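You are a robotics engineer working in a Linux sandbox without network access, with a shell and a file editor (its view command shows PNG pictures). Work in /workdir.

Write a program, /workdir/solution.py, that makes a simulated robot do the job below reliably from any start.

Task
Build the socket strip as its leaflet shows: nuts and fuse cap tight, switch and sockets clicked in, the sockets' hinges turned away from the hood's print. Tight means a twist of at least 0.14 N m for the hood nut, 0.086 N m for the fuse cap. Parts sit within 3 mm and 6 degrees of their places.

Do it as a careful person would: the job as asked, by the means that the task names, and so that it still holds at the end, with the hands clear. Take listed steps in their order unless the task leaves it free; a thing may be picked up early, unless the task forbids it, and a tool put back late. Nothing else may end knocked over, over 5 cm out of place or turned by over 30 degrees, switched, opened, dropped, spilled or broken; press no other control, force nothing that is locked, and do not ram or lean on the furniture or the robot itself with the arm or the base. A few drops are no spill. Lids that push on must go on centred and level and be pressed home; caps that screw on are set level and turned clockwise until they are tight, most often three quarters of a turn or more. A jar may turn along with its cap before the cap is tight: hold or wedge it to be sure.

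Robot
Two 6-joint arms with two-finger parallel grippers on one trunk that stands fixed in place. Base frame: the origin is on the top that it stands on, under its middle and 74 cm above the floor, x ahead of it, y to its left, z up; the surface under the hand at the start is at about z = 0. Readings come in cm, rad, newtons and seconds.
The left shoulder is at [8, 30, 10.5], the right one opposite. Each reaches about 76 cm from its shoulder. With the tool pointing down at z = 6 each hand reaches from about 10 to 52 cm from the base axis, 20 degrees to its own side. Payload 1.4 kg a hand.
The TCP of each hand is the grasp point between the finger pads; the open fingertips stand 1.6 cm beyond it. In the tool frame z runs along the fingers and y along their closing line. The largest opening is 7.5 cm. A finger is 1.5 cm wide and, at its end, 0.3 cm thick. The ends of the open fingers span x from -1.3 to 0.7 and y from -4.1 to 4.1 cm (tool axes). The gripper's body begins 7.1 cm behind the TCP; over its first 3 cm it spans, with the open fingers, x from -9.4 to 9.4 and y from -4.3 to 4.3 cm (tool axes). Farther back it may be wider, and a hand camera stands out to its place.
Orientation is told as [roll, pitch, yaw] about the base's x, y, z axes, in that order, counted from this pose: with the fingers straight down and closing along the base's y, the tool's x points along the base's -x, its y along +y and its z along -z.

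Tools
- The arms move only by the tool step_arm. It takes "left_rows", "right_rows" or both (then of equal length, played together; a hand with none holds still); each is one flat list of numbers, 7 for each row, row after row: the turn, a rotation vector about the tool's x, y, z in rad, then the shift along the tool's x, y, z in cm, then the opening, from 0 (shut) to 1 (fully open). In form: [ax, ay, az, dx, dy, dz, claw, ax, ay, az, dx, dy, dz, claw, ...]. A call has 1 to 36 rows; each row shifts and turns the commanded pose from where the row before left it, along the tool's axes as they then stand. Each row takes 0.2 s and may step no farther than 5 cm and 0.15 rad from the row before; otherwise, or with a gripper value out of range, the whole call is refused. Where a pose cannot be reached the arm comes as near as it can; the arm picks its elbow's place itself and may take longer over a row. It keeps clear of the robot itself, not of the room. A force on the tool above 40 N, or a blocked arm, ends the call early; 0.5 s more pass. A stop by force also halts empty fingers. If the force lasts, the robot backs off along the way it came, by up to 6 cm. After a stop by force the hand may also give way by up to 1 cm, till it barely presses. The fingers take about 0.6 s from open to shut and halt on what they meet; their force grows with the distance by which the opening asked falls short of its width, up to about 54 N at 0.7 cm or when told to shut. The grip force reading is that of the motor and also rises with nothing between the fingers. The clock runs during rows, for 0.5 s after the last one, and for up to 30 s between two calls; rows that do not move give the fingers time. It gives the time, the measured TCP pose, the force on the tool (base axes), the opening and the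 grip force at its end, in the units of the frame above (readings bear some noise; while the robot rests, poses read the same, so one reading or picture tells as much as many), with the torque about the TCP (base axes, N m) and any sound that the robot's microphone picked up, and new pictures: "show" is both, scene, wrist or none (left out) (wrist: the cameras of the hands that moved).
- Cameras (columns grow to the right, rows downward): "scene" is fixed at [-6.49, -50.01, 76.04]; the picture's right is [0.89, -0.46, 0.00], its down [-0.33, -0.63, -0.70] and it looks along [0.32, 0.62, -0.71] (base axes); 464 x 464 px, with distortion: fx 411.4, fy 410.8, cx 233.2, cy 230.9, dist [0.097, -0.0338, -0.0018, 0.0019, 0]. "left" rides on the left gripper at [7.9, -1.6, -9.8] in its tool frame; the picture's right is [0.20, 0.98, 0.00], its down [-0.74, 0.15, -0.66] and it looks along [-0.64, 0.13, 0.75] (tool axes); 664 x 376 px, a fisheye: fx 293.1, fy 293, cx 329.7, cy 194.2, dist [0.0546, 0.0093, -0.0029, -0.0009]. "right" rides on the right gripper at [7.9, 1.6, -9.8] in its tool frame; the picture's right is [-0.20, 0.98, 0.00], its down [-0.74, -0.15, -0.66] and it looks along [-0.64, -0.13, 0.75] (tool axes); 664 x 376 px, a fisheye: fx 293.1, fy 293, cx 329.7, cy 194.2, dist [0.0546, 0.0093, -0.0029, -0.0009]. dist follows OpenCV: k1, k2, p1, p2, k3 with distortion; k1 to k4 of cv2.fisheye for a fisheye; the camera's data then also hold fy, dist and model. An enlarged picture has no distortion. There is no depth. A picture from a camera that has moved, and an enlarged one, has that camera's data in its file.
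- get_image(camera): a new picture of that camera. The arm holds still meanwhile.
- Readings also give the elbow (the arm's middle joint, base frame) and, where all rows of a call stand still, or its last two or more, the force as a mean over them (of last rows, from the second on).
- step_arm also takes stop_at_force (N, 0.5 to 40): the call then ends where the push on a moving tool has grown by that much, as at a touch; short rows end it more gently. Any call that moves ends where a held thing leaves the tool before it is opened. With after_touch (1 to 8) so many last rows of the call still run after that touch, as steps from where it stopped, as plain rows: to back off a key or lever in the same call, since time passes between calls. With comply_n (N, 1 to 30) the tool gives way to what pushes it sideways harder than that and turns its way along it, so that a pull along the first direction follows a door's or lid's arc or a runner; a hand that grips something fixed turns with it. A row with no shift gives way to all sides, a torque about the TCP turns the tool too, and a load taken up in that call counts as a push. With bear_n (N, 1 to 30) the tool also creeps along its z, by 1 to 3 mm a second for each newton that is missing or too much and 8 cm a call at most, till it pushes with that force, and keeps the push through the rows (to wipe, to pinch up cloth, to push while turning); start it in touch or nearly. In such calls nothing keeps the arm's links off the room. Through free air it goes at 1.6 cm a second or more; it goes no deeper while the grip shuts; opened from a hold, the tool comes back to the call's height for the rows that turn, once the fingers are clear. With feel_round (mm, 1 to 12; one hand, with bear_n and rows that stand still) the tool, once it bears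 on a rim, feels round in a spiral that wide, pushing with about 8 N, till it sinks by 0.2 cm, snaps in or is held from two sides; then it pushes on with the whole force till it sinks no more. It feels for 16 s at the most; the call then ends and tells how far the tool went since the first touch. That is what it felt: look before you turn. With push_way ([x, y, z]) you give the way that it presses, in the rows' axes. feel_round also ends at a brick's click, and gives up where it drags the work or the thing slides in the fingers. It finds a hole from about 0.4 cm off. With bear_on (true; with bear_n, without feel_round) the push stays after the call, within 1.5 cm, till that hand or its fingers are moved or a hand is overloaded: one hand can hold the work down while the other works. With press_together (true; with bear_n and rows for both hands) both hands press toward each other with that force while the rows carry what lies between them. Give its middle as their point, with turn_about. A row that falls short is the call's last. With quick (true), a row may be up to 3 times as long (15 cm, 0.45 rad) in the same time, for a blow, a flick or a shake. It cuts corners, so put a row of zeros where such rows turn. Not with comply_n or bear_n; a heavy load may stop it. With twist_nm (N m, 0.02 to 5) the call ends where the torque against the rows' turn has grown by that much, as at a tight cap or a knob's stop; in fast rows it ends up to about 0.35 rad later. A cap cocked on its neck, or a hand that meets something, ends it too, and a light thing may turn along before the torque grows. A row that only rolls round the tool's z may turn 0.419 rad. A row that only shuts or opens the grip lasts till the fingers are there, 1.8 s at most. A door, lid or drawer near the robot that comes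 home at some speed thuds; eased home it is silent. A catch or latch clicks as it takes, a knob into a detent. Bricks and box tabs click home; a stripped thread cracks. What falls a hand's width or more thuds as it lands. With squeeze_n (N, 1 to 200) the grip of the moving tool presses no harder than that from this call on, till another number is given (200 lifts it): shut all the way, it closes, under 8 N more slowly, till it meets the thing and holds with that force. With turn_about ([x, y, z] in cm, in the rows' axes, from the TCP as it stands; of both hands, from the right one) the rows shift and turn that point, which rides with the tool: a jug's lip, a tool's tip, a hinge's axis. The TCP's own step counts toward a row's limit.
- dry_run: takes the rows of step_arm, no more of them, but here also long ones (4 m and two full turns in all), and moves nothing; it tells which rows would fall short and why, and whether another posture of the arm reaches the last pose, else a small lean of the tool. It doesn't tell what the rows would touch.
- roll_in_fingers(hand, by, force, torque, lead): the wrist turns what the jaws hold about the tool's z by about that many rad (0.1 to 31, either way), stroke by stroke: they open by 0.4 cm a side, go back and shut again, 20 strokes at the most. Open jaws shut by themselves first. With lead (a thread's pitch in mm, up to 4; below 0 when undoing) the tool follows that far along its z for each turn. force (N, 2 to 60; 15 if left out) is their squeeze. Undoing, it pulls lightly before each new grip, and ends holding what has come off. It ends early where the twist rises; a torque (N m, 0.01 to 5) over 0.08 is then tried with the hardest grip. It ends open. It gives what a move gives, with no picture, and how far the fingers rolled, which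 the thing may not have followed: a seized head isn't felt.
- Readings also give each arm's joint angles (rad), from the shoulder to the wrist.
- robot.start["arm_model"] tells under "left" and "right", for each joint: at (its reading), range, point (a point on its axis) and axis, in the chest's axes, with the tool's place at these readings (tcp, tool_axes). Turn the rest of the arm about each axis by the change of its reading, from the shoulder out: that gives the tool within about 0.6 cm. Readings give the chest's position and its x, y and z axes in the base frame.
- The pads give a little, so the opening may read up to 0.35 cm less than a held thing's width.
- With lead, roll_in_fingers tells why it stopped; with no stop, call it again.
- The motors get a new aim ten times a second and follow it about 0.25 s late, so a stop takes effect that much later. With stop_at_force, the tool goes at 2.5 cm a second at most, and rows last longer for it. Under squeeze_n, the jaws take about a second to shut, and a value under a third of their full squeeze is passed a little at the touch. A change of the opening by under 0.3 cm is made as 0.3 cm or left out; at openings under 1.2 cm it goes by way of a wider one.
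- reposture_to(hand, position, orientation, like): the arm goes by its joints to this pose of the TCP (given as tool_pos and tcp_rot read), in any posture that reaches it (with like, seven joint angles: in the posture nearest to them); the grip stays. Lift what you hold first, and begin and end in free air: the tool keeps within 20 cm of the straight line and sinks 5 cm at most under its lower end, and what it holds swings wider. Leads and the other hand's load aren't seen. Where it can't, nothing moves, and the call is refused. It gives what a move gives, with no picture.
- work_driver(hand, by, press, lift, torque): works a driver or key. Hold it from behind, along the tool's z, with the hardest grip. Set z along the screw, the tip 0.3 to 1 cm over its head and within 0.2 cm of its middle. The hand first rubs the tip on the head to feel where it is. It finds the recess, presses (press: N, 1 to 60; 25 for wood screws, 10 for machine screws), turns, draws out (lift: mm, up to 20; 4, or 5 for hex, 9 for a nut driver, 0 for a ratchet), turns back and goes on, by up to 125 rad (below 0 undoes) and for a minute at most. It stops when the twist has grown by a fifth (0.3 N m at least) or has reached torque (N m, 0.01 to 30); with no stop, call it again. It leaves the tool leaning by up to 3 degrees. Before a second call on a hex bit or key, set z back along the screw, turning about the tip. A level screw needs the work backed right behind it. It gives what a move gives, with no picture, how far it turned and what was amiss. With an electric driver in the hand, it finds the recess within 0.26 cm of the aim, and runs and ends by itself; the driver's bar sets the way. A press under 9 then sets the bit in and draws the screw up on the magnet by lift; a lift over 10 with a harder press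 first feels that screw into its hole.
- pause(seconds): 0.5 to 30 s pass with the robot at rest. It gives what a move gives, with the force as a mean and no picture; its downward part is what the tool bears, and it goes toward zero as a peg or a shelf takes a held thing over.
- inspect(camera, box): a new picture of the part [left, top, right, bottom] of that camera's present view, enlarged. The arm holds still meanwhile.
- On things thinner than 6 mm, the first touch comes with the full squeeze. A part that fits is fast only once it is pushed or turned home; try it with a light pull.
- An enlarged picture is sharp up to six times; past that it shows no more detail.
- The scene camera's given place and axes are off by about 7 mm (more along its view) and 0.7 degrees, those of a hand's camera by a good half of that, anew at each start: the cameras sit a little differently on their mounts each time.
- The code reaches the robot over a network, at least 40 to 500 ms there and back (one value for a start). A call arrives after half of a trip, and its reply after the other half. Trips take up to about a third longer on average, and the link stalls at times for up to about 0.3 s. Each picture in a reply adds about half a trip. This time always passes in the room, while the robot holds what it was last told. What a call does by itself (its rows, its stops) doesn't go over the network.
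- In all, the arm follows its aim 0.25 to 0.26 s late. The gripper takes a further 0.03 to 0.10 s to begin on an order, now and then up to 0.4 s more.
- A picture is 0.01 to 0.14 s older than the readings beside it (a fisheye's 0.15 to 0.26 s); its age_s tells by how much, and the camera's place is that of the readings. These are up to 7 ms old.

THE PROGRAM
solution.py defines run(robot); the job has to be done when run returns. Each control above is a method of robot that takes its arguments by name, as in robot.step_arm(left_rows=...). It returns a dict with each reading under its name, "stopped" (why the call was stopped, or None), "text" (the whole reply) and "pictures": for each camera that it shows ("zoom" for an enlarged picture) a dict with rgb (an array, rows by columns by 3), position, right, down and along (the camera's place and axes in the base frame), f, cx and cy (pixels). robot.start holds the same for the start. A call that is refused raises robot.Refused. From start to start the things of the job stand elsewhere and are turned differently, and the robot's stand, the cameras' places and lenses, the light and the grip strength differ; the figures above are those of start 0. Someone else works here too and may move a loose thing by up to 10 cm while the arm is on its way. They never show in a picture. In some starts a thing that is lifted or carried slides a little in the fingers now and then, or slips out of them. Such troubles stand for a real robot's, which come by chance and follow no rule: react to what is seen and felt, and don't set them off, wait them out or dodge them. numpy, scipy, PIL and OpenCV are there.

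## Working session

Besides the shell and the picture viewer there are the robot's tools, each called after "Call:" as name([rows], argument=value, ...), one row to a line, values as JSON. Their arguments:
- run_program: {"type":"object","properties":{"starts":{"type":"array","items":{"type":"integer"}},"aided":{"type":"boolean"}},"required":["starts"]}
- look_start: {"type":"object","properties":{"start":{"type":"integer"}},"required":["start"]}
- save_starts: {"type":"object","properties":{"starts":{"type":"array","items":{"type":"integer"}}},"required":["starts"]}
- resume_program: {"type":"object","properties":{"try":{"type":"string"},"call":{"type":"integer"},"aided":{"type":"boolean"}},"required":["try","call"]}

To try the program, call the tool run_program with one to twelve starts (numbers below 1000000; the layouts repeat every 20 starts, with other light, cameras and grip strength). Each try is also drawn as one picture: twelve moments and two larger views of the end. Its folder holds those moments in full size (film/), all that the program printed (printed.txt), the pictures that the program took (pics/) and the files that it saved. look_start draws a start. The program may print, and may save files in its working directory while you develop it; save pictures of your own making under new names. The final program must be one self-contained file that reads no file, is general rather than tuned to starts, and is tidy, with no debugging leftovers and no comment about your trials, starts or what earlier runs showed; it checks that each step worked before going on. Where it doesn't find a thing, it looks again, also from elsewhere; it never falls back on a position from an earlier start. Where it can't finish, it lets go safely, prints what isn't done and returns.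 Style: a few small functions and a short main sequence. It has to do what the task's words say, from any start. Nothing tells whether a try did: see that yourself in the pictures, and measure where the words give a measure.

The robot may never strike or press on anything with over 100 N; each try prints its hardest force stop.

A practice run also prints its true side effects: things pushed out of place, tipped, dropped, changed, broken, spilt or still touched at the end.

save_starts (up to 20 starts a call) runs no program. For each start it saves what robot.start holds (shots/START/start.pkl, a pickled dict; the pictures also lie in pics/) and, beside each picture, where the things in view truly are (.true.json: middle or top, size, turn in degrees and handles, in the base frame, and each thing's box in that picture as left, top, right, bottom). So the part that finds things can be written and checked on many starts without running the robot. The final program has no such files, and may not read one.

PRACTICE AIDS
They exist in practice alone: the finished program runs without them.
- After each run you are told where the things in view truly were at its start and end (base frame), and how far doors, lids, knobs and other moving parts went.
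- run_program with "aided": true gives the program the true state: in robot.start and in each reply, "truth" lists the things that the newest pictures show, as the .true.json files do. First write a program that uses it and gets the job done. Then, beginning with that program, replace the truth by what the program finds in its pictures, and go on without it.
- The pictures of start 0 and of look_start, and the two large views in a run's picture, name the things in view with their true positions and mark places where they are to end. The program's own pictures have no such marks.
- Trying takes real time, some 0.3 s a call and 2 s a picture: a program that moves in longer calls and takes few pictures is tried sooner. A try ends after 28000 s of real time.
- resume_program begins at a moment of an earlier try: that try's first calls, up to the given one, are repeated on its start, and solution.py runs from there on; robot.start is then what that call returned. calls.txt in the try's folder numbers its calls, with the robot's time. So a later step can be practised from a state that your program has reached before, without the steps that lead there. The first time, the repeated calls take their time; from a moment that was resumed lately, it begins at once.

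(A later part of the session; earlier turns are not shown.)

Call:
run_program(starts=[302,303,306,308,309,310,313,314,315,316,317,318], aided=true)

```text
start 302: the program ran to its end; ended at 1712 s after 638 calls; force stops 0; side effects: none; picture: runs/047_start302/film.png
truly, at the start (base frame, cm): strip base middle [33.5, 14.6, 2.9], turned -96.0 degrees; brown bus bar middle [28.9, 36.3, 0.7], turned 4.0 degrees; green bus bar middle [46.1, 42.7, 0.7], turned -178.0 degrees; blue bus bar middle [29.8, 33.2, 0.7], turned -3.0 degrees; terminal block middle [22.3, 23.5, 0.8], turned 75.0 degrees; strip gland middle [19.9, 18.0, 1.2], turned -22.0 degrees; strip hood middle [46.6, 12.4, 1.9], turned 81.0 degrees; cartridge fuse middle [50.7, 34.8, 2.0], turned -88.0 degrees; hood nut middle [52.9, -10.6, 0.6], turned 116.0 degrees; hood nut middle [40.6, -12.9, 0.6], turned -101.0 degrees; snap-in socket middle [14.8, -6.8, 1.8], turned -42.0 degrees; snap-in socket middle [12.1, 3.0, 1.8], turned -52.0 degrees; snap-in socket middle [34.5, -11.7, 1.8], turned 22.0 degrees; rocker switch middle [21.1, 10.8, 1.4], turned 124.0 degrees; fuse cap middle [24.8, -17.0, 0.8], turned 140.0 degrees; rail nut middle [40.3, -30.5, 0.9], turned -90.0 degrees
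truly, at the end (base frame, cm): strip base middle [34.2, 14.8, 2.9], turned -87.0 degrees; brown bus bar middle [32.4, 10.5, 1.0], turned -87.0 degrees; green bus bar middle [34.4, 10.6, 1.0], turned 93.0 degrees; blue bus bar middle [36.4, 10.8, 1.0], turned -87.0 degrees; strip gland middle [33.2, 31.2, 1.5], turned -177.0 degrees; strip hood middle [34.2, 14.8, 2.2], turned -87.0 degrees; cartridge fuse middle [33.6, 24.2, 4.0], turned -89.0 degrees; hood nut middle [33.4, 27.8, 4.7], turned 149.0 degrees; hood nut middle [35.0, 0.8, 4.7], turned 81.0 degrees; snap-in socket middle [34.2, 16.2, 3.5], turned -87.0 degrees; snap-in socket middle [12.1, 3.0, 1.8], turned -52.0 degrees; snap-in socket middle [34.5, 10.6, 3.5], turned -87.0 degrees; rocker switch middle [33.8, 21.0, 3.8], turned -87.0 degrees; fuse cap middle [33.6, 24.2, 5.1], turned -117.0 degrees; mounting rail middle [29.8, -37.0, 0.4], turned 0.0 degrees; slide-in gland middle [33.0, -30.5, 1.2], turned -90.0 degrees
truly, parts that move: socket lid turns from 0 (shut) to 115 (open) degrees: -0 at the start, -0 to -0 on the way, -0 at the end
fuse: the fuse is not to be seen in the fingers
socket: no hand can take the socket
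socket: no hand can take the socket
socket: no hand can take the socket
socket: no hand can take the socket
socket: no hand can take the socket
Stopped: the socket could not be fitted. Not fitted: socket

start 303: the program ran to its end; ended at 1647 s after 676 calls; force stops 0; side effects: none; picture: runs/047_start303/film.png
truly, at the start (base frame, cm): strip base middle [33.1, 19.3, 2.9], turned -86.0 degrees; brown bus bar middle [18.1, 44.5, 0.7], turned -2.0 degrees; green bus bar middle [17.8, 38.0, 0.7], turned 174.0 degrees; blue bus bar middle [39.7, 39.6, 0.7], turned 174.0 degrees; strip gland middle [48.9, 45.3, 1.2], turned 42.0 degrees; strip hood middle [45.4, 18.4, 1.9], turned -78.0 degrees; cartridge fuse middle [31.7, 45.0, 2.0], turned -99.0 degrees; hood nut middle [16.0, 21.2, 0.6], turned 15.0 degrees; hood nut middle [33.1, -2.4, 0.6], turned 57.0 degrees; snap-in socket middle [18.3, 9.2, 1.8], turned -19.0 degrees; snap-in socket middle [23.8, -5.3, 1.8], turned -88.0 degrees; snap-in socket middle [50.8, -7.2, 1.8], turned -151.0 degrees; rocker switch middle [22.7, 19.9, 1.4], turned -73.0 degrees; fuse cap middle [10.0, -0.8, 0.8], turned -109.0 degrees; rail nut middle [40.3, -20.5, 0.9], turned -90.0 degrees; cover nut middle [46.3, -23.5, 0.7], turned -90.0 degrees
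truly, at the end (base frame, cm): strip base middle [32.4, 18.8, 2.9], turned -81.0 degrees; brown bus bar middle [31.0, 14.4, 1.0], turned -81.0 degrees; green bus bar middle [33.0, 14.7, 1.0], turned 99.0 degrees; blue bus bar middle [34.9, 15.0, 1.0], turned 99.0 degrees; strip gland middle [29.8, 35.0, 1.5], turned -171.0 degrees; strip hood middle [32.4, 18.9, 2.2], turned -81.0 degrees; cartridge fuse middle [30.9, 28.1, 4.0], turned -112.0 degrees; hood nut middle [30.3, 31.7, 4.7], turned 52.0 degrees; hood nut middle [34.5, 5.0, 4.7], turned 42.0 degrees; snap-in socket middle [33.1, 14.7, 3.5], turned -81.0 degrees; snap-in socket middle [34.0, 9.2, 3.5], turned -81.0 degrees; snap-in socket middle [32.3, 20.3, 3.5], turned -81.0 degrees; rocker switch middle [31.4, 25.0, 3.8], turned -81.0 degrees; fuse cap middle [30.9, 28.1, 5.1], turned -10.0 degrees; socket lid middle [32.1, 20.2, 5.2], turned to -0.0 degrees (shut 0.0, open 115.0); mounting rail middle [29.8, -27.0, 0.4], turned 0.0 degrees
truly, parts that move: socket lid turns from 0 (shut) to 115 (open) degrees: -0 at the start, -0 to -0 on the way, -0 at the end; socket lid turns from 0 (shut) to 115 (open) degrees: -0 at the start, -0 to -0 on the way, -0 at the end; socket lid turns from 0 (shut) to 115 (open) degrees: -0 at the start, -0 to -0 on the way, -0 at the end; socket lid turns from 0 (shut) to 115 (open) degrees: -0 at the start, -0 to -0 on the way, -0 at the end; socket lid turns from 0 (shut) to 115 (open) degrees: -0 at the start, -0 to -0 on the way, -0 at the end; socket lid turns from 0 (shut) to 115 (open) degrees: -0 at the start, -0 to -0 on the way, -0 at the end; socket lid turns from 0 (shut) to 115 (open) degrees: -0 at the start, -0 to -0 on the way, -0 at the end; socket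 lid turns from 0 (shut) to 115 (open) degrees: -0 at the start, -0 to -0 on the way, -0 at the end
The socket strip is built.

start 306: the program ran to its end; ended at 1483 s after 631 calls; force stops 0; side effects: none; picture: runs/047_start306/film.png
truly, at the start (base frame, cm): strip base middle [31.9, 11.2, 2.9], turned -87.0 degrees; brown bus bar middle [28.0, 37.7, 0.7], turned -1.0 degrees; green bus bar middle [39.0, 40.6, 0.7], turned 88.0 degrees; blue bus bar middle [29.3, 32.2, 0.7], turned 14.0 degrees; terminal block middle [15.5, 35.4, 0.8], turned -38.0 degrees; strip gland middle [21.9, 5.5, 1.2], turned -63.0 degrees; strip hood middle [44.0, 9.6, 1.9], turned -87.0 degrees; cartridge fuse middle [52.5, 27.8, 2.0], turned -108.0 degrees; hood nut middle [19.7, 11.4, 0.6], turned -116.0 degrees; hood nut middle [15.7, 7.1, 0.6], turned -82.0 degrees; snap-in socket middle [23.2, -12.1, 1.8], turned 94.0 degrees; snap-in socket middle [14.9, -15.2, 1.8], turned 106.0 degrees; snap-in socket middle [39.4, -12.9, 1.8], turned 83.0 degrees; rocker switch middle [21.2, 24.5, 1.4], turned -131.0 degrees; fuse cap middle [21.0, -3.8, 0.8], turned 26.0 degrees; rail nut middle [40.3, -30.5, 0.9], turned -90.0 degrees
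truly, at the end (base frame, cm): strip base middle [31.3, 10.8, 2.9], turned -83.0 degrees; brown bus bar middle [29.9, 6.4, 1.0], turned -83.0 degrees; green bus bar middle [31.8, 6.6, 1.0], turned -83.0 degrees; blue bus bar middle [33.8, 6.9, 1.0], turned -83.0 degrees; strip gland middle [29.3, 27.1, 1.5], turned -173.0 degrees; strip hood middle [31.3, 10.8, 2.2], turned -83.0 degrees; cartridge fuse middle [30.1, 20.1, 4.0], turned -116.0 degrees; hood nut middle [33.0, -3.1, 4.7], turned 20.0 degrees; hood nut middle [29.7, 23.7, 4.7], turned 112.0 degrees; snap-in socket middle [31.9, 6.6, 3.5], turned -84.0 degrees; snap-in socket middle [31.2, 12.2, 3.5], turned -83.0 degrees; snap-in socket middle [32.6, 1.1, 3.5], turned -83.0 degrees; rocker switch middle [30.6, 17.0, 3.8], turned -83.0 degrees; fuse cap middle [30.1, 20.2, 5.1], turned -169.0 degrees; mounting rail middle [29.8, -37.0, 0.4], turned 0.0 degrees; slide-in gland middle [33.0, -30.5, 1.2], turned -90.0 degrees
truly, parts that move: socket lid turns from 0 (shut) to 115 (open) degrees: -0 at the start, -0 to -0 on the way, -0 at the end
The socket strip is built.

start 308: the program ran to its end; ended at 823 s after 451 calls; force stops 0; side effects: none; picture: runs/047_start308/film.png
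truly, at the start (base frame, cm): strip base middle [32.8, 29.9, 2.9], turned -90.0 degrees; brown bus bar middle [31.9, 55.6, 0.7], turned 8.0 degrees; green bus bar middle [28.8, 59.5, 0.7], turned 0.0 degrees; blue bus bar middle [23.1, 50.9, 0.7], turned -5.0 degrees; terminal block middle [13.6, 41.9, 0.8], turned 116.0 degrees; strip gland middle [15.5, 26.2, 1.2], turned 17.0 degrees; strip hood middle [47.6, 30.7, 1.9], turned -90.0 degrees; cartridge fuse middle [44.1, 53.2, 2.0], turned -88.0 degrees; hood nut middle [17.5, -0.6, 0.6], turned -118.0 degrees; hood nut middle [45.6, 4.2, 0.6], turned 142.0 degrees; snap-in socket middle [12.7, 8.0, 1.8], turned -140.0 degrees; snap-in socket middle [37.7, 7.0, 1.8], turned -174.0 degrees; snap-in socket middle [21.9, 14.8, 1.8], turned 84.0 degrees; rocker switch middle [37.6, 63.5, 1.4], turned -108.0 degrees; fuse cap middle [17.7, 32.1, 0.8], turned 5.0 degrees; breaker box cover middle [45.2, -34.0, 3.8], turned -90.0 degrees
truly, at the end (base frame, cm): strip base middle [32.8, 30.1, 2.9], turned -90.0 degrees; brown bus bar middle [30.8, 25.9, 1.0], turned -90.0 degrees; green bus bar middle [32.8, 25.9, 1.0], turned -90.0 degrees; blue bus bar middle [34.8, 25.9, 1.0], turned -90.0 degrees; terminal block middle [13.6, 41.9, 0.8], turned 116.0 degrees; strip gland middle [15.1, 50.3, 1.5], turned 58.0 degrees; strip hood middle [47.6, 30.7, 1.9], turned -90.0 degrees; cartridge fuse middle [44.1, 53.2, 2.0], turned -88.0 degrees; hood nut middle [17.5, -0.6, 0.6], turned -118.0 degrees; hood nut middle [45.6, 4.2, 0.6], turned 142.0 degrees; snap-in socket middle [12.7, 8.0, 1.8], turned -140.0 degrees; snap-in socket middle [37.7, 7.0, 1.8], turned -174.0 degrees; snap-in socket middle [21.9, 14.8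, 1.8], turned 84.0 degrees; rocker switch middle [37.6, 63.5, 1.4], turned -108.0 degrees; fuse cap middle [17.7, 32.1, 0.8], turned 5.0 degrees; breaker box base middle [27.9, -34.0, 4.0], turned -90.0 degrees
truly, parts that move: socket lid turns from 0 (shut) to 115 (open) degrees: -0 at the start, -0 to -0 on the way, -0 at the end
gland: the gland does not enter its seat
gland: the gland does not enter its seat
gland: the gland is not to be seen
gland: the left hand does not get to its grip
gland: the left fingers missed their grip
Stopped: the gland could not be fitted. Not fitted: gland, block, hood, nut, nut, fuse, cap, switch, socket, socket, socket

start 309: the program ran to its end; ended at 480 s after 522 calls; force stops 0; side effects: none; picture: runs/047_start309/film.png
truly, at the start (base frame, cm): strip base middle [33.6, 31.6, 2.9], turned -95.0 degrees; brown bus bar middle [35.7, 61.9, 0.7], turned 108.0 degrees; green bus bar middle [13.2, 49.1, 0.7], turned 81.0 degrees; blue bus bar middle [30.2, 52.0, 0.7], turned 4.0 degrees; terminal block middle [12.1, 37.2, 0.8], turned -1.0 degrees; strip gland middle [45.7, 59.7, 1.2], turned 39.0 degrees; strip hood middle [46.5, 26.1, 1.9], turned -97.0 degrees; hood nut middle [22.6, 42.3, 0.6], turned -72.0 degrees; hood nut middle [12.0, 23.0, 0.6], turned 19.0 degrees; snap-in socket middle [13.6, 5.9, 1.8], turned -166.0 degrees; snap-in socket middle [22.6, 6.3, 1.8], turned -55.0 degrees; snap-in socket middle [22.0, 33.0, 1.8], turned 90.0 degrees; rocker switch middle [18.5, 24.5, 1.4], turned 132.0 degrees; fuse cap middle [33.0, 9.0, 0.8], turned -81.0 degrees; breaker box cover middle [45.2, -34.0, 3.8], turned -90.0 degrees; scrap tray middle [22.8, 72.0, 1.8], turned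 -90.0 degrees
truly, at the end (base frame, cm): strip base middle [33.5, 31.3, 2.9], turned -95.0 degrees; brown bus bar middle [31.1, 27.3, 1.0], turned -95.0 degrees; green bus bar middle [33.1, 27.1, 1.0], turned 85.0 degrees; blue bus bar middle [35.2, 26.9, 1.0], turned 85.0 degrees; terminal block middle [12.1, 37.2, 0.8], turned -1.0 degrees; strip gland middle [35.0, 47.6, 1.5], turned 175.0 degrees; strip hood middle [46.5, 26.1, 1.9], turned -97.0 degrees; hood nut middle [22.6, 42.3, 0.6], turned -72.0 degrees; snap-in socket middle [22.0, 33.0, 1.8], turned 90.0 degrees; rocker switch middle [18.5, 24.5, 1.4], turned 132.0 degrees; socket lid middle [22.2, 33.0, 3.5], turned to -0.0 degrees (shut 0.0, open 115.0); breaker box base middle [27.9, -34.0, 4.0], turned -90.0 degrees; breaker box cover middle [45.2, -34.0, 3.8], turned -90.0 degrees; mounting rail middle [29.8, -17.0, 0.4], turned 0.0 degrees; slide-in gland middle [33.0, -10.5, 1.2], turned -90.0 degrees; earth bar middle [26.3, -7.5, 1.1], turned -90.0 degrees
truly, parts that move: socket lid turns from 0 (shut) to 115 (open) degrees: -0 at the start, -0 to -0 on the way, -0 at the end; socket lid turns from 0 (shut) to 115 (open) degrees: -0 at the start, -0 to -0 on the way, -0 at the end; socket lid turns from 0 (shut) to 115 (open) degrees: -0 at the start, -0 to -0 on the way, -0 at the end; socket lid turns from 0 (shut) to 115 (open) degrees: -0 at the start, -0 to -0 on the way, -0 at the end
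block: the arm was stopped on its way
block: the arm was stopped on its way
block: the arm was stopped on its way
block: the arm was stopped on its way
block: the arm was stopped on its way
Stopped: the block could not be fitted. Not fitted: block, hood, nut, nut, fuse, cap, switch, socket, socket, socket

start 310: the program ran to its end; ended at 1872 s after 985 calls; force stops 0; side effects: none; picture: runs/047_start310/film.png
truly, at the start (base frame, cm): strip base middle [31.8, 11.5, 2.9], turned -90.0 degrees; brown bus bar middle [22.2, 35.4, 0.7], turned 2.0 degrees; green bus bar middle [26.5, 39.8, 0.7], turned 0.0 degrees; blue bus bar middle [31.5, 30.3, 0.7], turned -4.0 degrees; terminal block middle [15.9, 8.3, 0.8], turned 13.0 degrees; strip gland middle [46.2, 30.1, 1.2], turned 177.0 degrees; strip hood middle [46.5, 6.4, 1.9], turned -98.0 degrees; cartridge fuse middle [52.3, 28.5, 2.0], turned -102.0 degrees; hood nut middle [24.3, -21.0, 0.6], turned -102.0 degrees; hood nut middle [20.0, 12.9, 0.6], turned 169.0 degrees; snap-in socket middle [15.5, -11.8, 1.8], turned 33.0 degrees; snap-in socket middle [34.9, -18.0, 1.8], turned -109.0 degrees; snap-in socket middle [23.1, 3.7, 1.8], turned 105.0 degrees; rocker switch middle [21.0, 23.7, 1.4], turned -112.0 degrees; fuse cap middle [24.6, 11.0, 0.8], turned 64.0 degrees; rail nut middle [40.3, -30.5, 0.9], turned -90.0 degrees
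truly, at the end (base frame, cm): strip base middle [31.5, 11.8, 2.9], turned -89.0 degrees; brown bus bar middle [29.5, 7.6, 1.0], turned 90.0 degrees; green bus bar middle [31.5, 7.6, 1.0], turned -90.0 degrees; blue bus bar middle [33.5, 7.7, 1.0], turned -89.0 degrees; terminal block middle [15.9, 8.3, 0.8], turned 13.0 degrees; strip gland middle [15.8, -1.6, 1.4], turned 92.0 degrees; strip hood middle [46.5, 6.4, 1.9], turned -98.0 degrees; cartridge fuse middle [52.3, 28.5, 2.0], turned -102.0 degrees; hood nut middle [24.3, -21.0, 0.6], turned -102.0 degrees; hood nut middle [20.0, 12.9, 0.6], turned 169.0 degrees; snap-in socket middle [34.9, -18.0, 1.8], turned -109.0 degrees; snap-in socket middle [23.1, 3.7, 1.8], turned 105.0 degrees; rocker switch middle [21.0, 23.7, 1.4], turned -112.0 degrees; fuse cap middle [24.6, 11.0, 0.8], turned 64.0 degrees; mounting rail middle [29.8, -37.0, 0.4], turned 0.0 degrees; slide-in gland middle [33.0, -30.5, 1.2], turned -90.0 degrees
truly, parts that move: socket lid turns from 0 (shut) to 115 (open) degrees: -0 at the start, -0 to -0 on the way, -0 at the end
gland: the gland has not gone home
gland: the gland is not to be seen in the fingers
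gland: the gland cannot be brought to hand
gland: the gland has not gone home
gland: the gland does not enter its seat
Stopped: the gland could not be fitted. Not fitted: gland, block, hood, nut, nut, fuse, cap, switch, socket, socket, socket

start 313: the program ran to its end; ended at 1565 s after 652 calls; force stops 0; side effects: none; picture: runs/047_start313/film.png
truly, at the start (base frame, cm): strip base middle [32.9, 29.7, 2.9], turned -87.0 degrees; brown bus bar middle [31.2, 60.1, 0.7], turned -178.0 degrees; green bus bar middle [12.8, 49.8, 0.7], turned -121.0 degrees; blue bus bar middle [52.3, 49.4, 0.7], turned 98.0 degrees; terminal block middle [29.6, 50.0, 0.8], turned 175.0 degrees; strip gland middle [15.6, 25.3, 1.2], turned -63.0 degrees; strip hood middle [42.8, 30.2, 1.9], turned -88.0 degrees; cartridge fuse middle [44.2, 52.6, 2.0], turned -119.0 degrees; hood nut middle [15.1, 30.9, 0.6], turned -69.0 degrees; hood nut middle [51.9, 25.8, 0.6], turned 173.0 degrees; snap-in socket middle [23.0, 13.9, 1.8], turned 80.0 degrees; snap-in socket middle [34.9, 7.9, 1.8], turned -78.0 degrees; snap-in socket middle [46.2, 6.0, 1.8], turned -148.0 degrees; rocker switch middle [23.3, 44.0, 1.4], turned -31.0 degrees; fuse cap middle [22.8, 38.2, 0.8], turned 143.0 degrees; breaker box cover middle [45.2, -34.0, 3.8], turned -90.0 degrees
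truly, at the end (base frame, cm): strip base middle [31.6, 31.0, 2.9], turned -82.0 degrees; brown bus bar middle [30.2, 26.5, 1.0], turned 98.0 degrees; green bus bar middle [32.1, 26.8, 1.0], turned 98.0 degrees; blue bus bar middle [34.2, 27.1, 1.0], turned 98.0 degrees; terminal block middle [30.8, 37.1, 1.1], turned 97.0 degrees; strip gland middle [29.5, 47.2, 1.5], turned -172.0 degrees; strip hood middle [31.6, 31.0, 2.2], turned -82.0 degrees; cartridge fuse middle [30.3, 40.3, 4.0], turned -111.0 degrees; hood nut middle [29.9, 43.9, 4.7], turned -180.0 degrees; hood nut middle [33.5, 17.1, 4.7], turned -54.0 degrees; snap-in socket middle [33.0, 21.3, 3.5], turned -83.0 degrees; snap-in socket middle [32.3, 26.8, 3.5], turned -83.0 degrees; snap-in socket middle [31.5, 32.4, 3.5], turned -82.0 degrees; rocker switch middle [30.8, 37.1, 3.8], turned -82.0 degrees; fuse cap middle [30.4, 40.3, 5.1], turned -41.0 degrees; socket lid middle [31.3, 32.4, 5.2], turned to -0.0 degrees (shut 0.0, open 115.0)
truly, parts that move: socket lid turns from 0 (shut) to 115 (open) degrees: -0 at the start, -0 to -0 on the way, -0 at the end
nut: the arm was stopped on its way
The socket strip is built.

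start 314: the program ran to its end; ended at 1752 s after 683 calls; force stops 0; side effects: none; picture: runs/047_start314/film.png
truly, at the start (base frame, cm): strip base middle [32.6, 12.3, 2.9], turned -88.0 degrees; brown bus bar middle [20.3, 36.8, 0.7], turned 17.0 degrees; green bus bar middle [18.5, 7.3, 0.7], turned -104.0 degrees; blue bus bar middle [29.7, 31.1, 0.7], turned -5.0 degrees; terminal block middle [25.3, 14.7, 0.8], turned 161.0 degrees; strip gland middle [35.1, 36.7, 1.2], turned -4.0 degrees; strip hood middle [44.7, 11.4, 1.9], turned -86.0 degrees; cartridge fuse middle [42.3, 36.0, 2.0], turned -86.0 degrees; hood nut middle [12.7, 2.8, 0.6], turned -46.0 degrees; hood nut middle [52.5, 4.3, 0.6], turned -86.0 degrees; snap-in socket middle [24.8, -19.6, 1.8], turned 174.0 degrees; snap-in socket middle [29.3, -11.8, 1.8], turned -110.0 degrees; snap-in socket middle [43.5, -16.5, 1.8], turned 129.0 degrees; rocker switch middle [13.1, 12.3, 1.4], turned -85.0 degrees; fuse cap middle [24.4, 25.6, 0.8], turned -55.0 degrees; rail nut middle [40.3, -30.5, 0.9], turned -90.0 degrees
truly, at the end (base frame, cm): strip base middle [32.5, 12.8, 2.9], turned -85.0 degrees; brown bus bar middle [30.9, 8.4, 1.0], turned -85.0 degrees; blue bus bar middle [34.9, 8.8, 1.0], turned -85.0 degrees; terminal block middle [31.9, 19.0, 1.1], turned 96.0 degrees; strip gland middle [31.0, 29.1, 1.5], turned -175.0 degrees; strip hood middle [32.5, 12.8, 2.2], turned -85.0 degrees; cartridge fuse middle [31.6, 22.1, 4.0], turned 93.0 degrees; hood nut middle [31.3, 25.7, 4.7], turned 52.0 degrees; hood nut middle [33.8, -1.2, 4.7], turned -115.0 degrees; snap-in socket middle [33.5, 3.0, 3.5], turned -85.0 degrees; snap-in socket middle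 [32.5, 14.2, 3.5], turned -85.0 degrees; snap-in socket middle [33.0, 8.6, 3.5], turned -85.0 degrees; rocker switch middle [31.9, 19.0, 3.8], turned -85.0 degrees; fuse cap middle [31.6, 22.1, 5.1], turned 84.0 degrees; mounting rail middle [29.8, -37.0, 0.4], turned 0.0 degrees; slide-in gland middle [33.0, -30.5, 1.2], turned -90.0 degrees
truly, parts that move: socket lid turns from 0 (shut) to 115 (open) degrees: -0 at the start, -0 to -0 on the way, -0 at the end
The socket strip is built.

start 315: the program ran to its end; ended at 1538 s after 686 calls; force stops 0; side effects: none; picture: runs/047_start315/film.png
truly, at the start (base frame, cm): strip base middle [31.2, 21.4, 2.9], turned -78.0 degrees; brown bus bar middle [12.5, 42.4, 0.7], turned 102.0 degrees; green bus bar middle [36.1, 49.5, 0.7], turned 12.0 degrees; blue bus bar middle [25.4, 42.8, 0.7], turned 175.0 degrees; terminal block middle [18.0, 14.3, 0.8], turned -124.0 degrees; strip gland middle [50.8, 42.0, 1.2], turned 177.0 degrees; strip hood middle [45.7, 18.1, 1.9], turned -101.0 degrees; cartridge fuse middle [42.5, 43.2, 2.0], turned -60.0 degrees; hood nut middle [44.0, -1.9, 0.6], turned 110.0 degrees; hood nut middle [21.1, 8.6, 0.6], turned 43.0 degrees; snap-in socket middle [13.2, 2.6, 1.8], turned -22.0 degrees; snap-in socket middle [22.6, 0.7, 1.8], turned 88.0 degrees; snap-in socket middle [36.9, -3.0, 1.8], turned -94.0 degrees; rocker switch middle [25.1, -7.0, 1.4], turned -20.0 degrees; fuse cap middle [29.4, 0.0, 0.8], turned -30.0 degrees; rail nut middle [40.3, -20.5, 0.9], turned -90.0 degrees
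truly, at the end (base frame, cm): strip base middle [30.8, 21.5, 2.9], turned -72.0 degrees; brown bus bar middle [30.3, 16.9, 1.0], turned 108.0 degrees; green bus bar middle [32.1, 17.5, 1.0], turned -72.0 degrees; blue bus bar middle [34.0, 18.1, 1.0], turned 108.0 degrees; strip hood middle [30.8, 21.5, 2.2], turned -72.0 degrees; hood nut middle [35.2, 8.2, 4.7], turned 130.0 degrees; hood nut middle [26.8, 33.9, 4.7], turned -85.0 degrees; snap-in socket middle [32.2, 17.6, 3.5], turned -72.0 degrees; snap-in socket middle [30.5, 22.9, 3.5], turned -72.0 degrees; snap-in socket middle [34.0, 12.2, 3.5], turned -72.0 degrees; rocker switch middle [28.9, 27.4, 3.8], turned -72.0 degrees; fuse cap middle [27.9, 30.4, 5.1], turned -64.0 degrees; socket lid middle [30.3, 22.8, 5.2], turned to -0.0 degrees (shut 0.0, open 115.0); mounting rail middle [29.8, -27.0, 0.4], turned 0.0 degrees; breaker box base middle [27.9, -44.0, 4.0], turned -90.0 degrees; socket lid middle [32.0, 17.5, 5.2], turned to -0.0 degrees (shut 0.0, open 115.0)
truly, parts that move: socket lid turns from 0 (shut) to 115 (open) degrees: -0 at the start, -0 to -0 on the way, -0 at the end; socket lid turns from 0 (shut) to 115 (open) degrees: -0 at the start, -0 to -0 on the way, -0 at the end; socket lid turns from 0 (shut) to 115 (open) degrees: -0 at the start, -0 to -0 on the way, -0 at the end
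The socket strip is built.

start 316: the program ran to its end; ended at 1493 s after 649 calls; force stops 0; side effects: none; picture: runs/047_start316/film.png
truly, at the start (base frame, cm): strip base middle [30.7, 11.8, 2.9], turned -91.0 degrees; brown bus bar middle [21.5, 33.3, 0.7], turned -21.0 degrees; green bus bar middle [40.8, 38.2, 0.7], turned -176.0 degrees; blue bus bar middle [39.0, 41.1, 0.7], turned -3.0 degrees; terminal block middle [52.5, 7.6, 0.8], turned 120.0 degrees; strip gland middle [23.4, 22.8, 1.2], turned -38.0 degrees; strip hood middle [43.1, 12.5, 1.9], turned -100.0 degrees; cartridge fuse middle [43.1, 33.7, 2.0], turned -97.0 degrees; hood nut middle [9.9, 15.8, 0.6], turned 95.0 degrees; hood nut middle [14.7, 4.3, 0.6], turned -54.0 degrees; snap-in socket middle [22.0, 6.9, 1.8], turned -106.0 degrees; snap-in socket middle [26.2, -14.2, 1.8], turned -3.0 degrees; snap-in socket middle [36.1, -16.0, 1.8], turned -74.0 degrees; rocker switch middle [23.6, -6.8, 1.4], turned -40.0 degrees; fuse cap middle [44.0, -15.5, 0.8], turned -16.0 degrees; rail nut middle [40.3, -30.5, 0.9], turned -90.0 degrees
truly, at the end (base frame, cm): strip base middle [29.8, 11.6, 2.9], turned -87.0 degrees; brown bus bar middle [28.0, 7.3, 1.0], turned -88.0 degrees; green bus bar middle [30.0, 7.4, 1.0], turned 92.0 degrees; blue bus bar middle [32.0, 7.5, 1.0], turned -88.0 degrees; terminal block middle [29.5, 17.8, 1.1], turned -87.0 degrees; strip gland middle [29.1, 28.0, 1.5], turned -177.0 degrees; strip hood middle [29.8, 11.6, 2.2], turned -87.0 degrees; cartridge fuse middle [29.4, 21.0, 4.0], turned -150.0 degrees; hood nut middle [30.4, -2.4, 4.7], turned -99.0 degrees; hood nut middle [29.2, 24.6, 4.7], turned -103.0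 degrees; snap-in socket middle [30.3, 1.8, 3.5], turned -88.0 degrees; snap-in socket middle [29.8, 13.0, 3.5], turned -86.0 degrees; snap-in socket middle [30.1, 7.4, 3.5], turned -88.0 degrees; rocker switch middle [29.5, 17.8, 3.8], turned -88.0 degrees; fuse cap middle [29.4, 21.0, 5.1], turned 33.0 degrees; mounting rail middle [29.8, -37.0, 0.4], turned 0.0 degrees
truly, parts that move: socket lid turns from 0 (shut) to 115 (open) degrees: -0 at the start, -0 to -0 on the way, -0 at the end
The socket strip is built.

start 317: the program ran to its end; ended at 1524 s after 610 calls; force stops 0; side effects: none; picture: runs/047_start317/film.png
truly, at the start (base frame, cm): strip base middle [34.3, 21.5, 2.9], turned -90.0 degrees; brown bus bar middle [30.4, 45.0, 0.7], turned -10.0 degrees; green bus bar middle [31.1, 49.4, 0.7], turned 0.0 degrees; blue bus bar middle [18.5, 35.7, 0.7], turned -106.0 degrees; terminal block middle [25.4, 15.2, 0.8], turned 86.0 degrees; strip gland middle [22.8, 22.4, 1.2], turned 14.0 degrees; strip hood middle [46.4, 16.3, 1.9], turned 85.0 degrees; cartridge fuse middle [43.1, 38.2, 2.0], turned -67.0 degrees; hood nut middle [17.5, 5.5, 0.6], turned -31.0 degrees; hood nut middle [19.1, 14.0, 0.6], turned -126.0 degrees; snap-in socket middle [35.2, -6.7, 1.8], turned -94.0 degrees; snap-in socket middle [26.5, 0.3, 1.8], turned 164.0 degrees; snap-in socket middle [48.7, -8.6, 1.8], turned -112.0 degrees; rocker switch middle [25.0, 32.5, 1.4], turned -129.0 degrees; fuse cap middle [16.6, -5.9, 0.8], turned 87.0 degrees; rail nut middle [40.3, -20.5, 0.9], turned -90.0 degrees
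truly, at the end (base frame, cm): strip base middle [33.2, 21.4, 2.9], turned -86.0 degrees; brown bus bar middle [31.5, 17.0, 1.0], turned -86.0 degrees; green bus bar middle [33.5, 17.1, 1.0], turned -86.0 degrees; blue bus bar middle [35.5, 17.3, 1.0], turned 94.0 degrees; terminal block middle [32.8, 27.5, 1.1], turned -86.0 degrees; strip gland middle [32.1, 37.7, 1.5], turned -176.0 degrees; strip hood middle [33.2, 21.4, 2.2], turned -86.0 degrees; cartridge fuse middle [32.5, 30.8, 4.0], turned 92.0 degrees; hood nut middle [34.1, 7.4, 4.7], turned -12.0 degrees; snap-in socket middle [33.5, 17.2, 3.5], turned -86.0 degrees; snap-in socket middle [33.9, 11.6, 3.5], turned -86.0 degrees; snap-in socket middle [33.2, 22.8, 3.5], turned -86.0 degrees; rocker switch middle [32.7, 27.5, 3.8], turned -86.0 degrees; fuse cap middle [32.5, 30.7, 5.1], turned 117.0 degrees; socket lid middle [33.0, 22.7, 5.2], turned to -0.0 degrees (shut 0.0, open 115.0); breaker box base middle [27.9, -44.0, 4.0], turned -90.0 degrees
truly, parts that move: socket lid turns from 0 (shut) to 115 (open) degrees: -0 at the start, -0 to -0 on the way, -0 at the end
The socket strip is built.

start 318: the program ran to its end; ended at 1511 s after 655 calls; force stops 0; side effects: none; picture: runs/047_start318/film.png
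truly, at the start (base frame, cm): strip base middle [31.8, 11.5, 2.9], turned -90.0 degrees; brown bus bar middle [29.2, 33.2, 0.7], turned 179.0 degrees; green bus bar middle [21.7, 37.8, 0.7], turned 174.0 degrees; blue bus bar middle [14.2, 16.8, 0.7], turned -80.0 degrees; terminal block middle [23.7, 13.4, 0.8], turned 111.0 degrees; strip gland middle [14.5, -1.4, 1.2], turned -133.0 degrees; strip hood middle [46.7, 9.9, 1.9], turned -86.0 degrees; cartridge fuse middle [46.8, 35.1, 2.0], turned -65.0 degrees; hood nut middle [47.3, -21.0, 0.6], turned -104.0 degrees; hood nut middle [18.4, -7.6, 0.6], turned 87.0 degrees; snap-in socket middle [26.5, -16.5, 1.8], turned -31.0 degrees; snap-in socket middle [38.8, -13.9, 1.8], turned 29.0 degrees; snap-in socket middle [52.1, -14.5, 1.8], turned -176.0 degrees; rocker switch middle [8.4, -1.5, 1.4], turned 158.0 degrees; fuse cap middle [20.1, -1.3, 0.8], turned -61.0 degrees; rail nut middle [40.3, -30.5, 0.9], turned -90.0 degrees
truly, at the end (base frame, cm): strip base middle [31.2, 11.2, 2.9], turned -86.0 degrees; brown bus bar middle [29.5, 6.9, 1.0], turned 94.0 degrees; green bus bar middle [31.5, 7.0, 1.0], turned 94.0 degrees; terminal block middle [30.8, 17.3, 1.1], turned 94.0 degrees; strip hood middle [31.2, 11.2, 2.2], turned -86.0 degrees; cartridge fuse middle [30.5, 20.6, 4.0], turned 91.0 degrees; hood nut middle [32.2, -2.8, 4.7], turned -77.0 degrees; hood nut middle [30.3, 24.1, 4.7], turned -46.0 degrees; snap-in socket middle [32.0, 1.4, 3.5], turned -86.0 degrees; snap-in socket middle [31.6, 7.0, 3.5], turned -86.0 degrees; snap-in socket middle [31.2, 12.6, 3.5], turned -86.0 degrees; rocker switch middle [30.8, 17.3, 3.8], turned -86.0 degrees; fuse cap middle [30.6, 20.6, 5.1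], turned 113.0 degrees; mounting rail middle [29.8, -37.0, 0.4], turned 0.0 degrees; earth bar middle [26.3, -27.5, 1.1], turned -90.0 degrees; slide-in gland middle [33.0, -30.5, 1.2], turned -90.0 degrees
truly, parts that move: socket lid turns from 0 (shut) to 115 (open) degrees: -0 at the start, -0 to -0 on the way, -0 at the end
The socket strip is built.
```

```bash
cd /workdir; cat dev/brief.py | head -30; sed -n '/CHECKPOINT gland/,$p' runs/047_start308/res.txt | cut -c1-150 | head -90
```

```text
# python3 dev/brief.py run [from] [to]: res.txt with pecks and strokes folded
import sys,re
run=sys.argv[1]; a=int(sys.argv[2]) if sys.argv[2:] else 0; b=int(sys.argv[3]) if sys.argv[3:] else 1e9; out=[]
for l in open(f'/workdir/runs/{run}/res.txt'):
    m=re.match(r'\[(\d+) (\d+)s\] +(.*)',l); n,t,s=int(m[1]),m[2],m[3].strip()
    if not a<=n<=b or 'torque grew' in s: continue
    s=re.sub(r'base \[.*?\]',lambda m:m[0] if max(abs(float(x)) for x in m[0][6:-1].split())>.25 else '',s)
    if s.startswith('peck'): w=s.split(); s=f'{w[1]}{w[2]}:{int(w[3])}'; tag='peck'
    elif s.startswith('stroke'): s='S'+s.split('at ')[1] if 'STOP' in s else '.'; tag='stroke'
    else: tag=None
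    if tag and out and out[-1][0]==tag: out[-1][1]+=' '+s
    elif s.startswith('===='): out.append([None,f'== {n} {t}s {s[16:]}'])
    else: out.append([tag,f'{n} '+(tag+' ' if tag else '')+s[:130]])
print('\n'.join(o[1] for o in out))
[135 284s] ==== CHECKPOINT gland
[142 296s] pick gland (14.9 27.3 0.0|108) left cost 17.7 yaw 180 tilt 0 lean 8 to (23.0 28.1 0.0|-120)
[143 298s]    ! left hand out of reach, approached as far as the arm can: row 2 (row 2: the arm would meet the robot's body; short by 0.3 cm and 0.0 r
[151 309s]    grip off (-10 -8 -29|-0.7 +4.0 +0.2) w 2.59
[159 324s] pick gland (23.2 28.1 0.0|-123) left cost 0.8 yaw 180 tilt 0 lean 0 to (32.6 45.2 2.1|-90)
[166 336s]    grip off (+8 +3 -19|+1.6 -0.6 +0.4) w 2.62
[168 339s]   sight (+26 +20 +326|-0.7 +0.8 -0.2) base [-0.1  0. ] w 2.62
[170 349s]     peck -2 +2 +164 F0
[171 349s]   sight (-1 -2 +161|-1.3 +2.0 -0.1) base [ 0. -0.] w 2.62
[173 358s]     peck +12 +33 +186 F1
[174 358s]   sight (+7 +43 +186|-1.2 +2.1 +0.0) base [-0.  -0.1] w 2.62
[176 368s]     peck -3 +1 +162 F-0
[177 368s]   sight (-8 -1 +162|-1.2 +1.5 -0.1) base [-0. -0.] w 2.62
[179 378s]     peck -10 +24 +189 F1
[180 378s]   sight (-7 +29 +187|-1.2 +1.7 +0.1) base [ 0. -0.] w 2.62
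[182 387s]     peck +9 -2 +186 F1
[183 387s]   sight (+9 -5 +189|-1.2 +1.9 -0.3) base [0. 0.] w 2.62
[185 397s]     peck +6 +30 +188 F2
[186 397s]   sight (+12 +38 +185|-1.0 +1.9 -0.1) base [-0.  0.] w 2.62
[188 407s]     peck +9 +1 +162 F-0
[189 407s]   sight (-3 -3 +161|-1.4 +1.6 -0.1) base [-0.  -0.1] w 2.62
[191 416s]     peck -2 +33 +184 F3
[192 416s]   sight (+0 +27 +186|-0.8 +1.4 +0.2) base [0.1 0. ] w 2.62
[192 416s] FAILURE the gland does not enter its seat
[194 422s] SEARCH base
[197 426s] place base (32.5 29.7 0.0|-90)
[199 432s]   sight (+58 +2 +319|-1.0 +1.5 -0.6) base [0.1 0.3] w 2.62
[201 441s]     peck +11 -8 +189 F-1
[202 441s]   sight (+10 -7 +187|-1.2 +1.9 -0.2) base [-0. -0.] w 2.62
[204 450s]     peck +15 +38 +189 F2
[205 450s]   sight (+16 +38 +185|-0.9 +1.7 +0.1) base [ 0. -0.] w 2.62
[207 460s]     peck -8 +6 +184 F2
[208 460s]   sight (-18 -2 +187|-1.4 +1.6 +0.2) base [ 0.  -0.1] w 2.62
[210 469s]     peck -10 +21 +189 F2
[211 469s]   sight (-7 +22 +187|-0.9 +2.0 +0.0) base [-0. -0.] w 2.62
[213 478s]     peck +8 -6 +185 F2
[214 478s]   sight (+11 -1 +187|-1.2 +2.0 -0.1) base [0. 0.] w 2.62
[216 487s]     peck +7 +25 +186 F2
[217 487s]   sight (+12 +26 +186|-0.6 +1.9 -0.1) base [0. 0.] w 2.62
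[219 497s]     peck +3 +0 +156 F0
[220 497s]   sight (-3 -2 +155|-1.2 +1.7 +0.2) base [-0. -0.] w 2.62
[222 506s]     peck +1 +30 +184 F1
[223 506s]   sight (-3 +31 +185|-0.7 +1.7 +0.2) base [ 0.  -0.1] w 2.62
[223 506s] FAILURE the gland does not enter its seat
[225 511s] SEARCH base
[228 515s] place base (32.5 29.5 0.0|-90)
[236 530s] SEARCH gland
[273 570s] place gland (16.7 49.6 0.0|-30)
[273 570s]    ELSEWHERE gland (17.2 49.5 0.0|150) -> (16.7 49.6 0.0|-30)
[276 573s] SEARCH gland
[416 752s] FAILURE the gland is not to be seen
[416 752s] SEARCH base
[419 758s] place base (32.5 29.7 0.0|-89)
[423 767s] SEARCH gland
[427 770s] place gland (14.8 50.9 0.2|120)
[427 770s]    ELSEWHERE gland (16.7 49.6 0.0|-30) -> (14.8 50.9 0.2|120)
[430 781s] pick gland (14.4 50.6 0.2|142) left cost 12.2 yaw 0 tilt 47 lean 0 to (19.0 51.7 0.7|0)
[433 787s] FAILURE the left hand does not get to its grip
[435 791s] SEARCH base
[438 795s] place base (32.6 29.7 0.0|-90)
[442 805s] pick gland (14.3 50.7 0.2|155) left cost 31.4 yaw 0 tilt 47 lean 0 to (19.0 51.7 0.7|0)
[448 815s] FAILURE the left fingers missed their grip
[448 815s] FAILURE the gland could not be fitted
[451 823s] END cpu 100
```

```bash
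cd /workdir && sed -n '/CHECKPOINT gland/,$p' runs/047_start310/res.txt | cut -c1-150 | head -75; echo; sed -n '/CHECKPOINT block/,$p' runs/047_start309/res.txt | cut -c1-250 | head -24
```

```text
[145 326s] ==== CHECKPOINT gland
[148 330s] pick gland (46.2 28.7 0.0|-93) left cost 0.7 yaw 0 tilt 0 lean 0 to (31.7 26.5 2.1|-90)
[153 338s]    grip off (-1 -4 +38|+3.2 -1.3 -2.3) w 2.53
[156 342s]   sight (-11 +0 +280|-0.1 -0.4 +0.2) base [-0. -0.] w 2.53
[158 352s]     peck +5 -16 +144 F2
[160 352s]   sight (+11 -18 +145|-0.1 +0.2 -0.1) base [0. 0.] w 2.53
[161 358s]     peck +10 -16 +145 F6
[162 361s]     peck +5 -15 +145 F5
[163 364s]     peck +7 -19 +144 F5
[164 368s]     peck +13 -19 +144 F6
[165 371s]     peck +4 -17 +144 F6
[166 374s]     peck +20 -21 +142 F5
[167 378s]     peck +9 -21 +144 F5
[168 381s]     peck +8 -29 +141 F5
[169 385s]     peck +22 -27 +140 F4
[170 388s]     peck -8 -24 +113 F2
[171 391s]     peck -12 -23 +107 F5
[172 395s]     peck -14 -24 +106 F6
[173 398s]     peck -9 -28 +107 F5
[174 401s]     peck -14 -27 +106 F6
[175 405s]     peck -15 -28 +105 F6
[176 408s]     peck -3 -31 +109 F5
[177 412s]     peck -9 -31 +105 F5
[178 415s]     peck -18 -29 +105 F4
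[179 418s]     peck -8 -27 +106 F5
[180 422s]     peck -21 -30 +104 F4
[184 427s]   seating (+33 -1 +64|+1.9 -17.8 +1.5) base [-0.1 -0. ]
[184 427s] FAILURE the gland has not gone home
[186 432s] SEARCH base
[190 445s] place base (31.8 11.5 0.0|-89)
[195 458s] pick gland (31.4 26.5 0.8|-87) left cost 5.4 yaw 180 tilt 0 lean 0 to (31.6 26.5 2.1|-89)
[201 468s] FAILURE the gland is not to be seen in the fingers
[201 468s] SEARCH base
[205 478s] place base (31.5 11.3 0.0|-91)
[213 494s] SEARCH gland
[275 595s] place gland (17.2 -2.6 0.0|63)
[275 595s]    ELSEWHERE gland (17.0 -2.9 0.0|60) -> (17.2 -2.6 0.0|63)
[279 606s] SEARCH gland
[435 855s] place gland (17.0 -2.6 0.0|63)
[435 855s]    ELSEWHERE gland (17.2 -2.6 0.0|63) -> (17.0 -2.6 0.0|63)
[439 868s] SEARCH gland
[465 912s] place gland (17.1 -2.4 0.0|61)
[465 912s]    ELSEWHERE gland (17.0 -2.6 0.0|63) -> (17.1 -2.4 0.0|61)
[469 924s] SEARCH gland
[494 967s] place gland (17.0 -2.2 0.0|63)
[494 967s]    ELSEWHERE gland (17.1 -2.4 0.0|61) -> (17.0 -2.2 0.0|63)
[498 979s] SEARCH gland
[557 1077s] place gland (17.1 -2.3 0.0|62)
[557 1077s]    ELSEWHERE gland (17.0 -2.2 0.0|63) -> (17.1 -2.3 0.0|62)
[561 1089s] SEARCH gland
[721 1333s] place gland (17.2 -2.4 0.0|62)
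[721 1333s]    ELSEWHERE gland (17.1 -2.3 0.0|62) -> (17.2 -2.4 0.0|62)
[725 1345s] SEARCH gland
[879 1589s] place gland (17.4 -2.6 0.0|61)
[879 1589s]    ELSEWHERE gland (17.2 -2.4 0.0|62) -> (17.4 -2.6 0.0|61)
[879 1589s] FAILURE the gland cannot be brought to hand
[879 1589s] SEARCH base
[882 1595s] place base (31.7 11.5 0.0|-90)
[886 1609s] SEARCH gland
[901 1638s] place gland (17.2 -2.3 1.1|63)
[901 1638s]    ELSEWHERE gland (17.3 -2.6 0.0|61) -> (17.2 -2.3 1.1|63)
[905 1648s] pick gland (17.2 -2.1 1.4|63) left cost 1.4 yaw 180 tilt 0 lean 0 to (31.7 26.5 2.1|-90)
[913 1662s]    grip off (-21 +5 +29|-0.3 -0.4 +0.3) w 2.62
[916 1672s]   sight (+8 -17 +246|+0.6 +0.1 -1.3) base [0.2 0.2] w 2.61
[918 1681s]     peck +1 -34 +118 F1
[919 1681s]   sight (+2 -25 +119|-0.3 +0.1 -0.6) base [-0.  0.] w 2.61
[920 1686s]     peck +8 -26 +115 F5
[921 1689s]     peck -4 -37 +112 F5
[922 1692s]     peck -2 -45 +113 F4
[923 1696s]     peck +3 -36 +111 F5
[924 1699s]     peck -6 -44 +112 F4
[925 1702s]     peck +5 -61 +112 F6
[926 1706s]     peck -5 -42 +113 F4
[927 1709s]     peck -4 -51 +111 F4
[928 1713s]     peck +6 -44 +113 F4

[162 358s] ==== CHECKPOINT block
[167 373s]    ! left hand out of reach, approached as far as the arm can: row 16 (row 16: the arm would meet the robot's body; short by 0.9 cm and 0.0 rad)
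[169 375s] FAILURE the arm was stopped on its way
[171 378s]    ! left hand out of reach, approached as far as the arm can: row 1 (row 1: the arm would meet the robot's body; short by 0.7 cm and 0.017 rad)
[173 379s] REFUSED reposture_to it found no way there; nothing moved
[173 379s] FAILURE the arm was stopped on its way
[173 379s] SEARCH base
[283 408s]    ! left hand out of reach, approached as far as the arm can: row 2 (row 2: the arm would meet the robot's body; short by 0.9 cm and 0.0 rad)
[285 409s] REFUSED reposture_to it found no way there; nothing moved
[287 410s] REFUSED reposture_to it found no way there; nothing moved
[288 411s]    ! left hand out of reach, approached as far as the arm can: row 1 (row 1: the arm would meet the robot's body; short by 0.8 cm and 0.0 rad)
[290 412s] REFUSED reposture_to it found no way there; nothing moved
[290 412s] FAILURE the arm was stopped on its way
[290 412s] SEARCH base
[400 441s]    ! left hand out of reach, approached as far as the arm can: row 2 (row 2: the arm would meet the robot's body; short by 0.8 cm and 0.0 rad)
[405 446s]    ! left hand out of reach, approached as far as the arm can: row 1 (row 1: the arm would meet the robot's body; short by 0.7 cm and 0.0 rad)
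[407 448s] FAILURE the arm was stopped on its way
[407 448s] SEARCH base
[517 475s]    ! left hand out of reach, approached as far as the arm can: row 1 (row 1: the arm would meet the robot's body; short by 0.7 cm and 0.0 rad)
[519 477s] FAILURE the arm was stopped on its way
[519 477s] FAILURE the block could not be fitted
[520 478s]    ! left hand out of reach, approached as far as the arm can: row 1 (row 1: the arm would meet the robot's body; short by 0.7 cm and 0.0 rad)
[522 480s] FAILURE the arm was stopped on its way
[522 480s] END cpu 46
```

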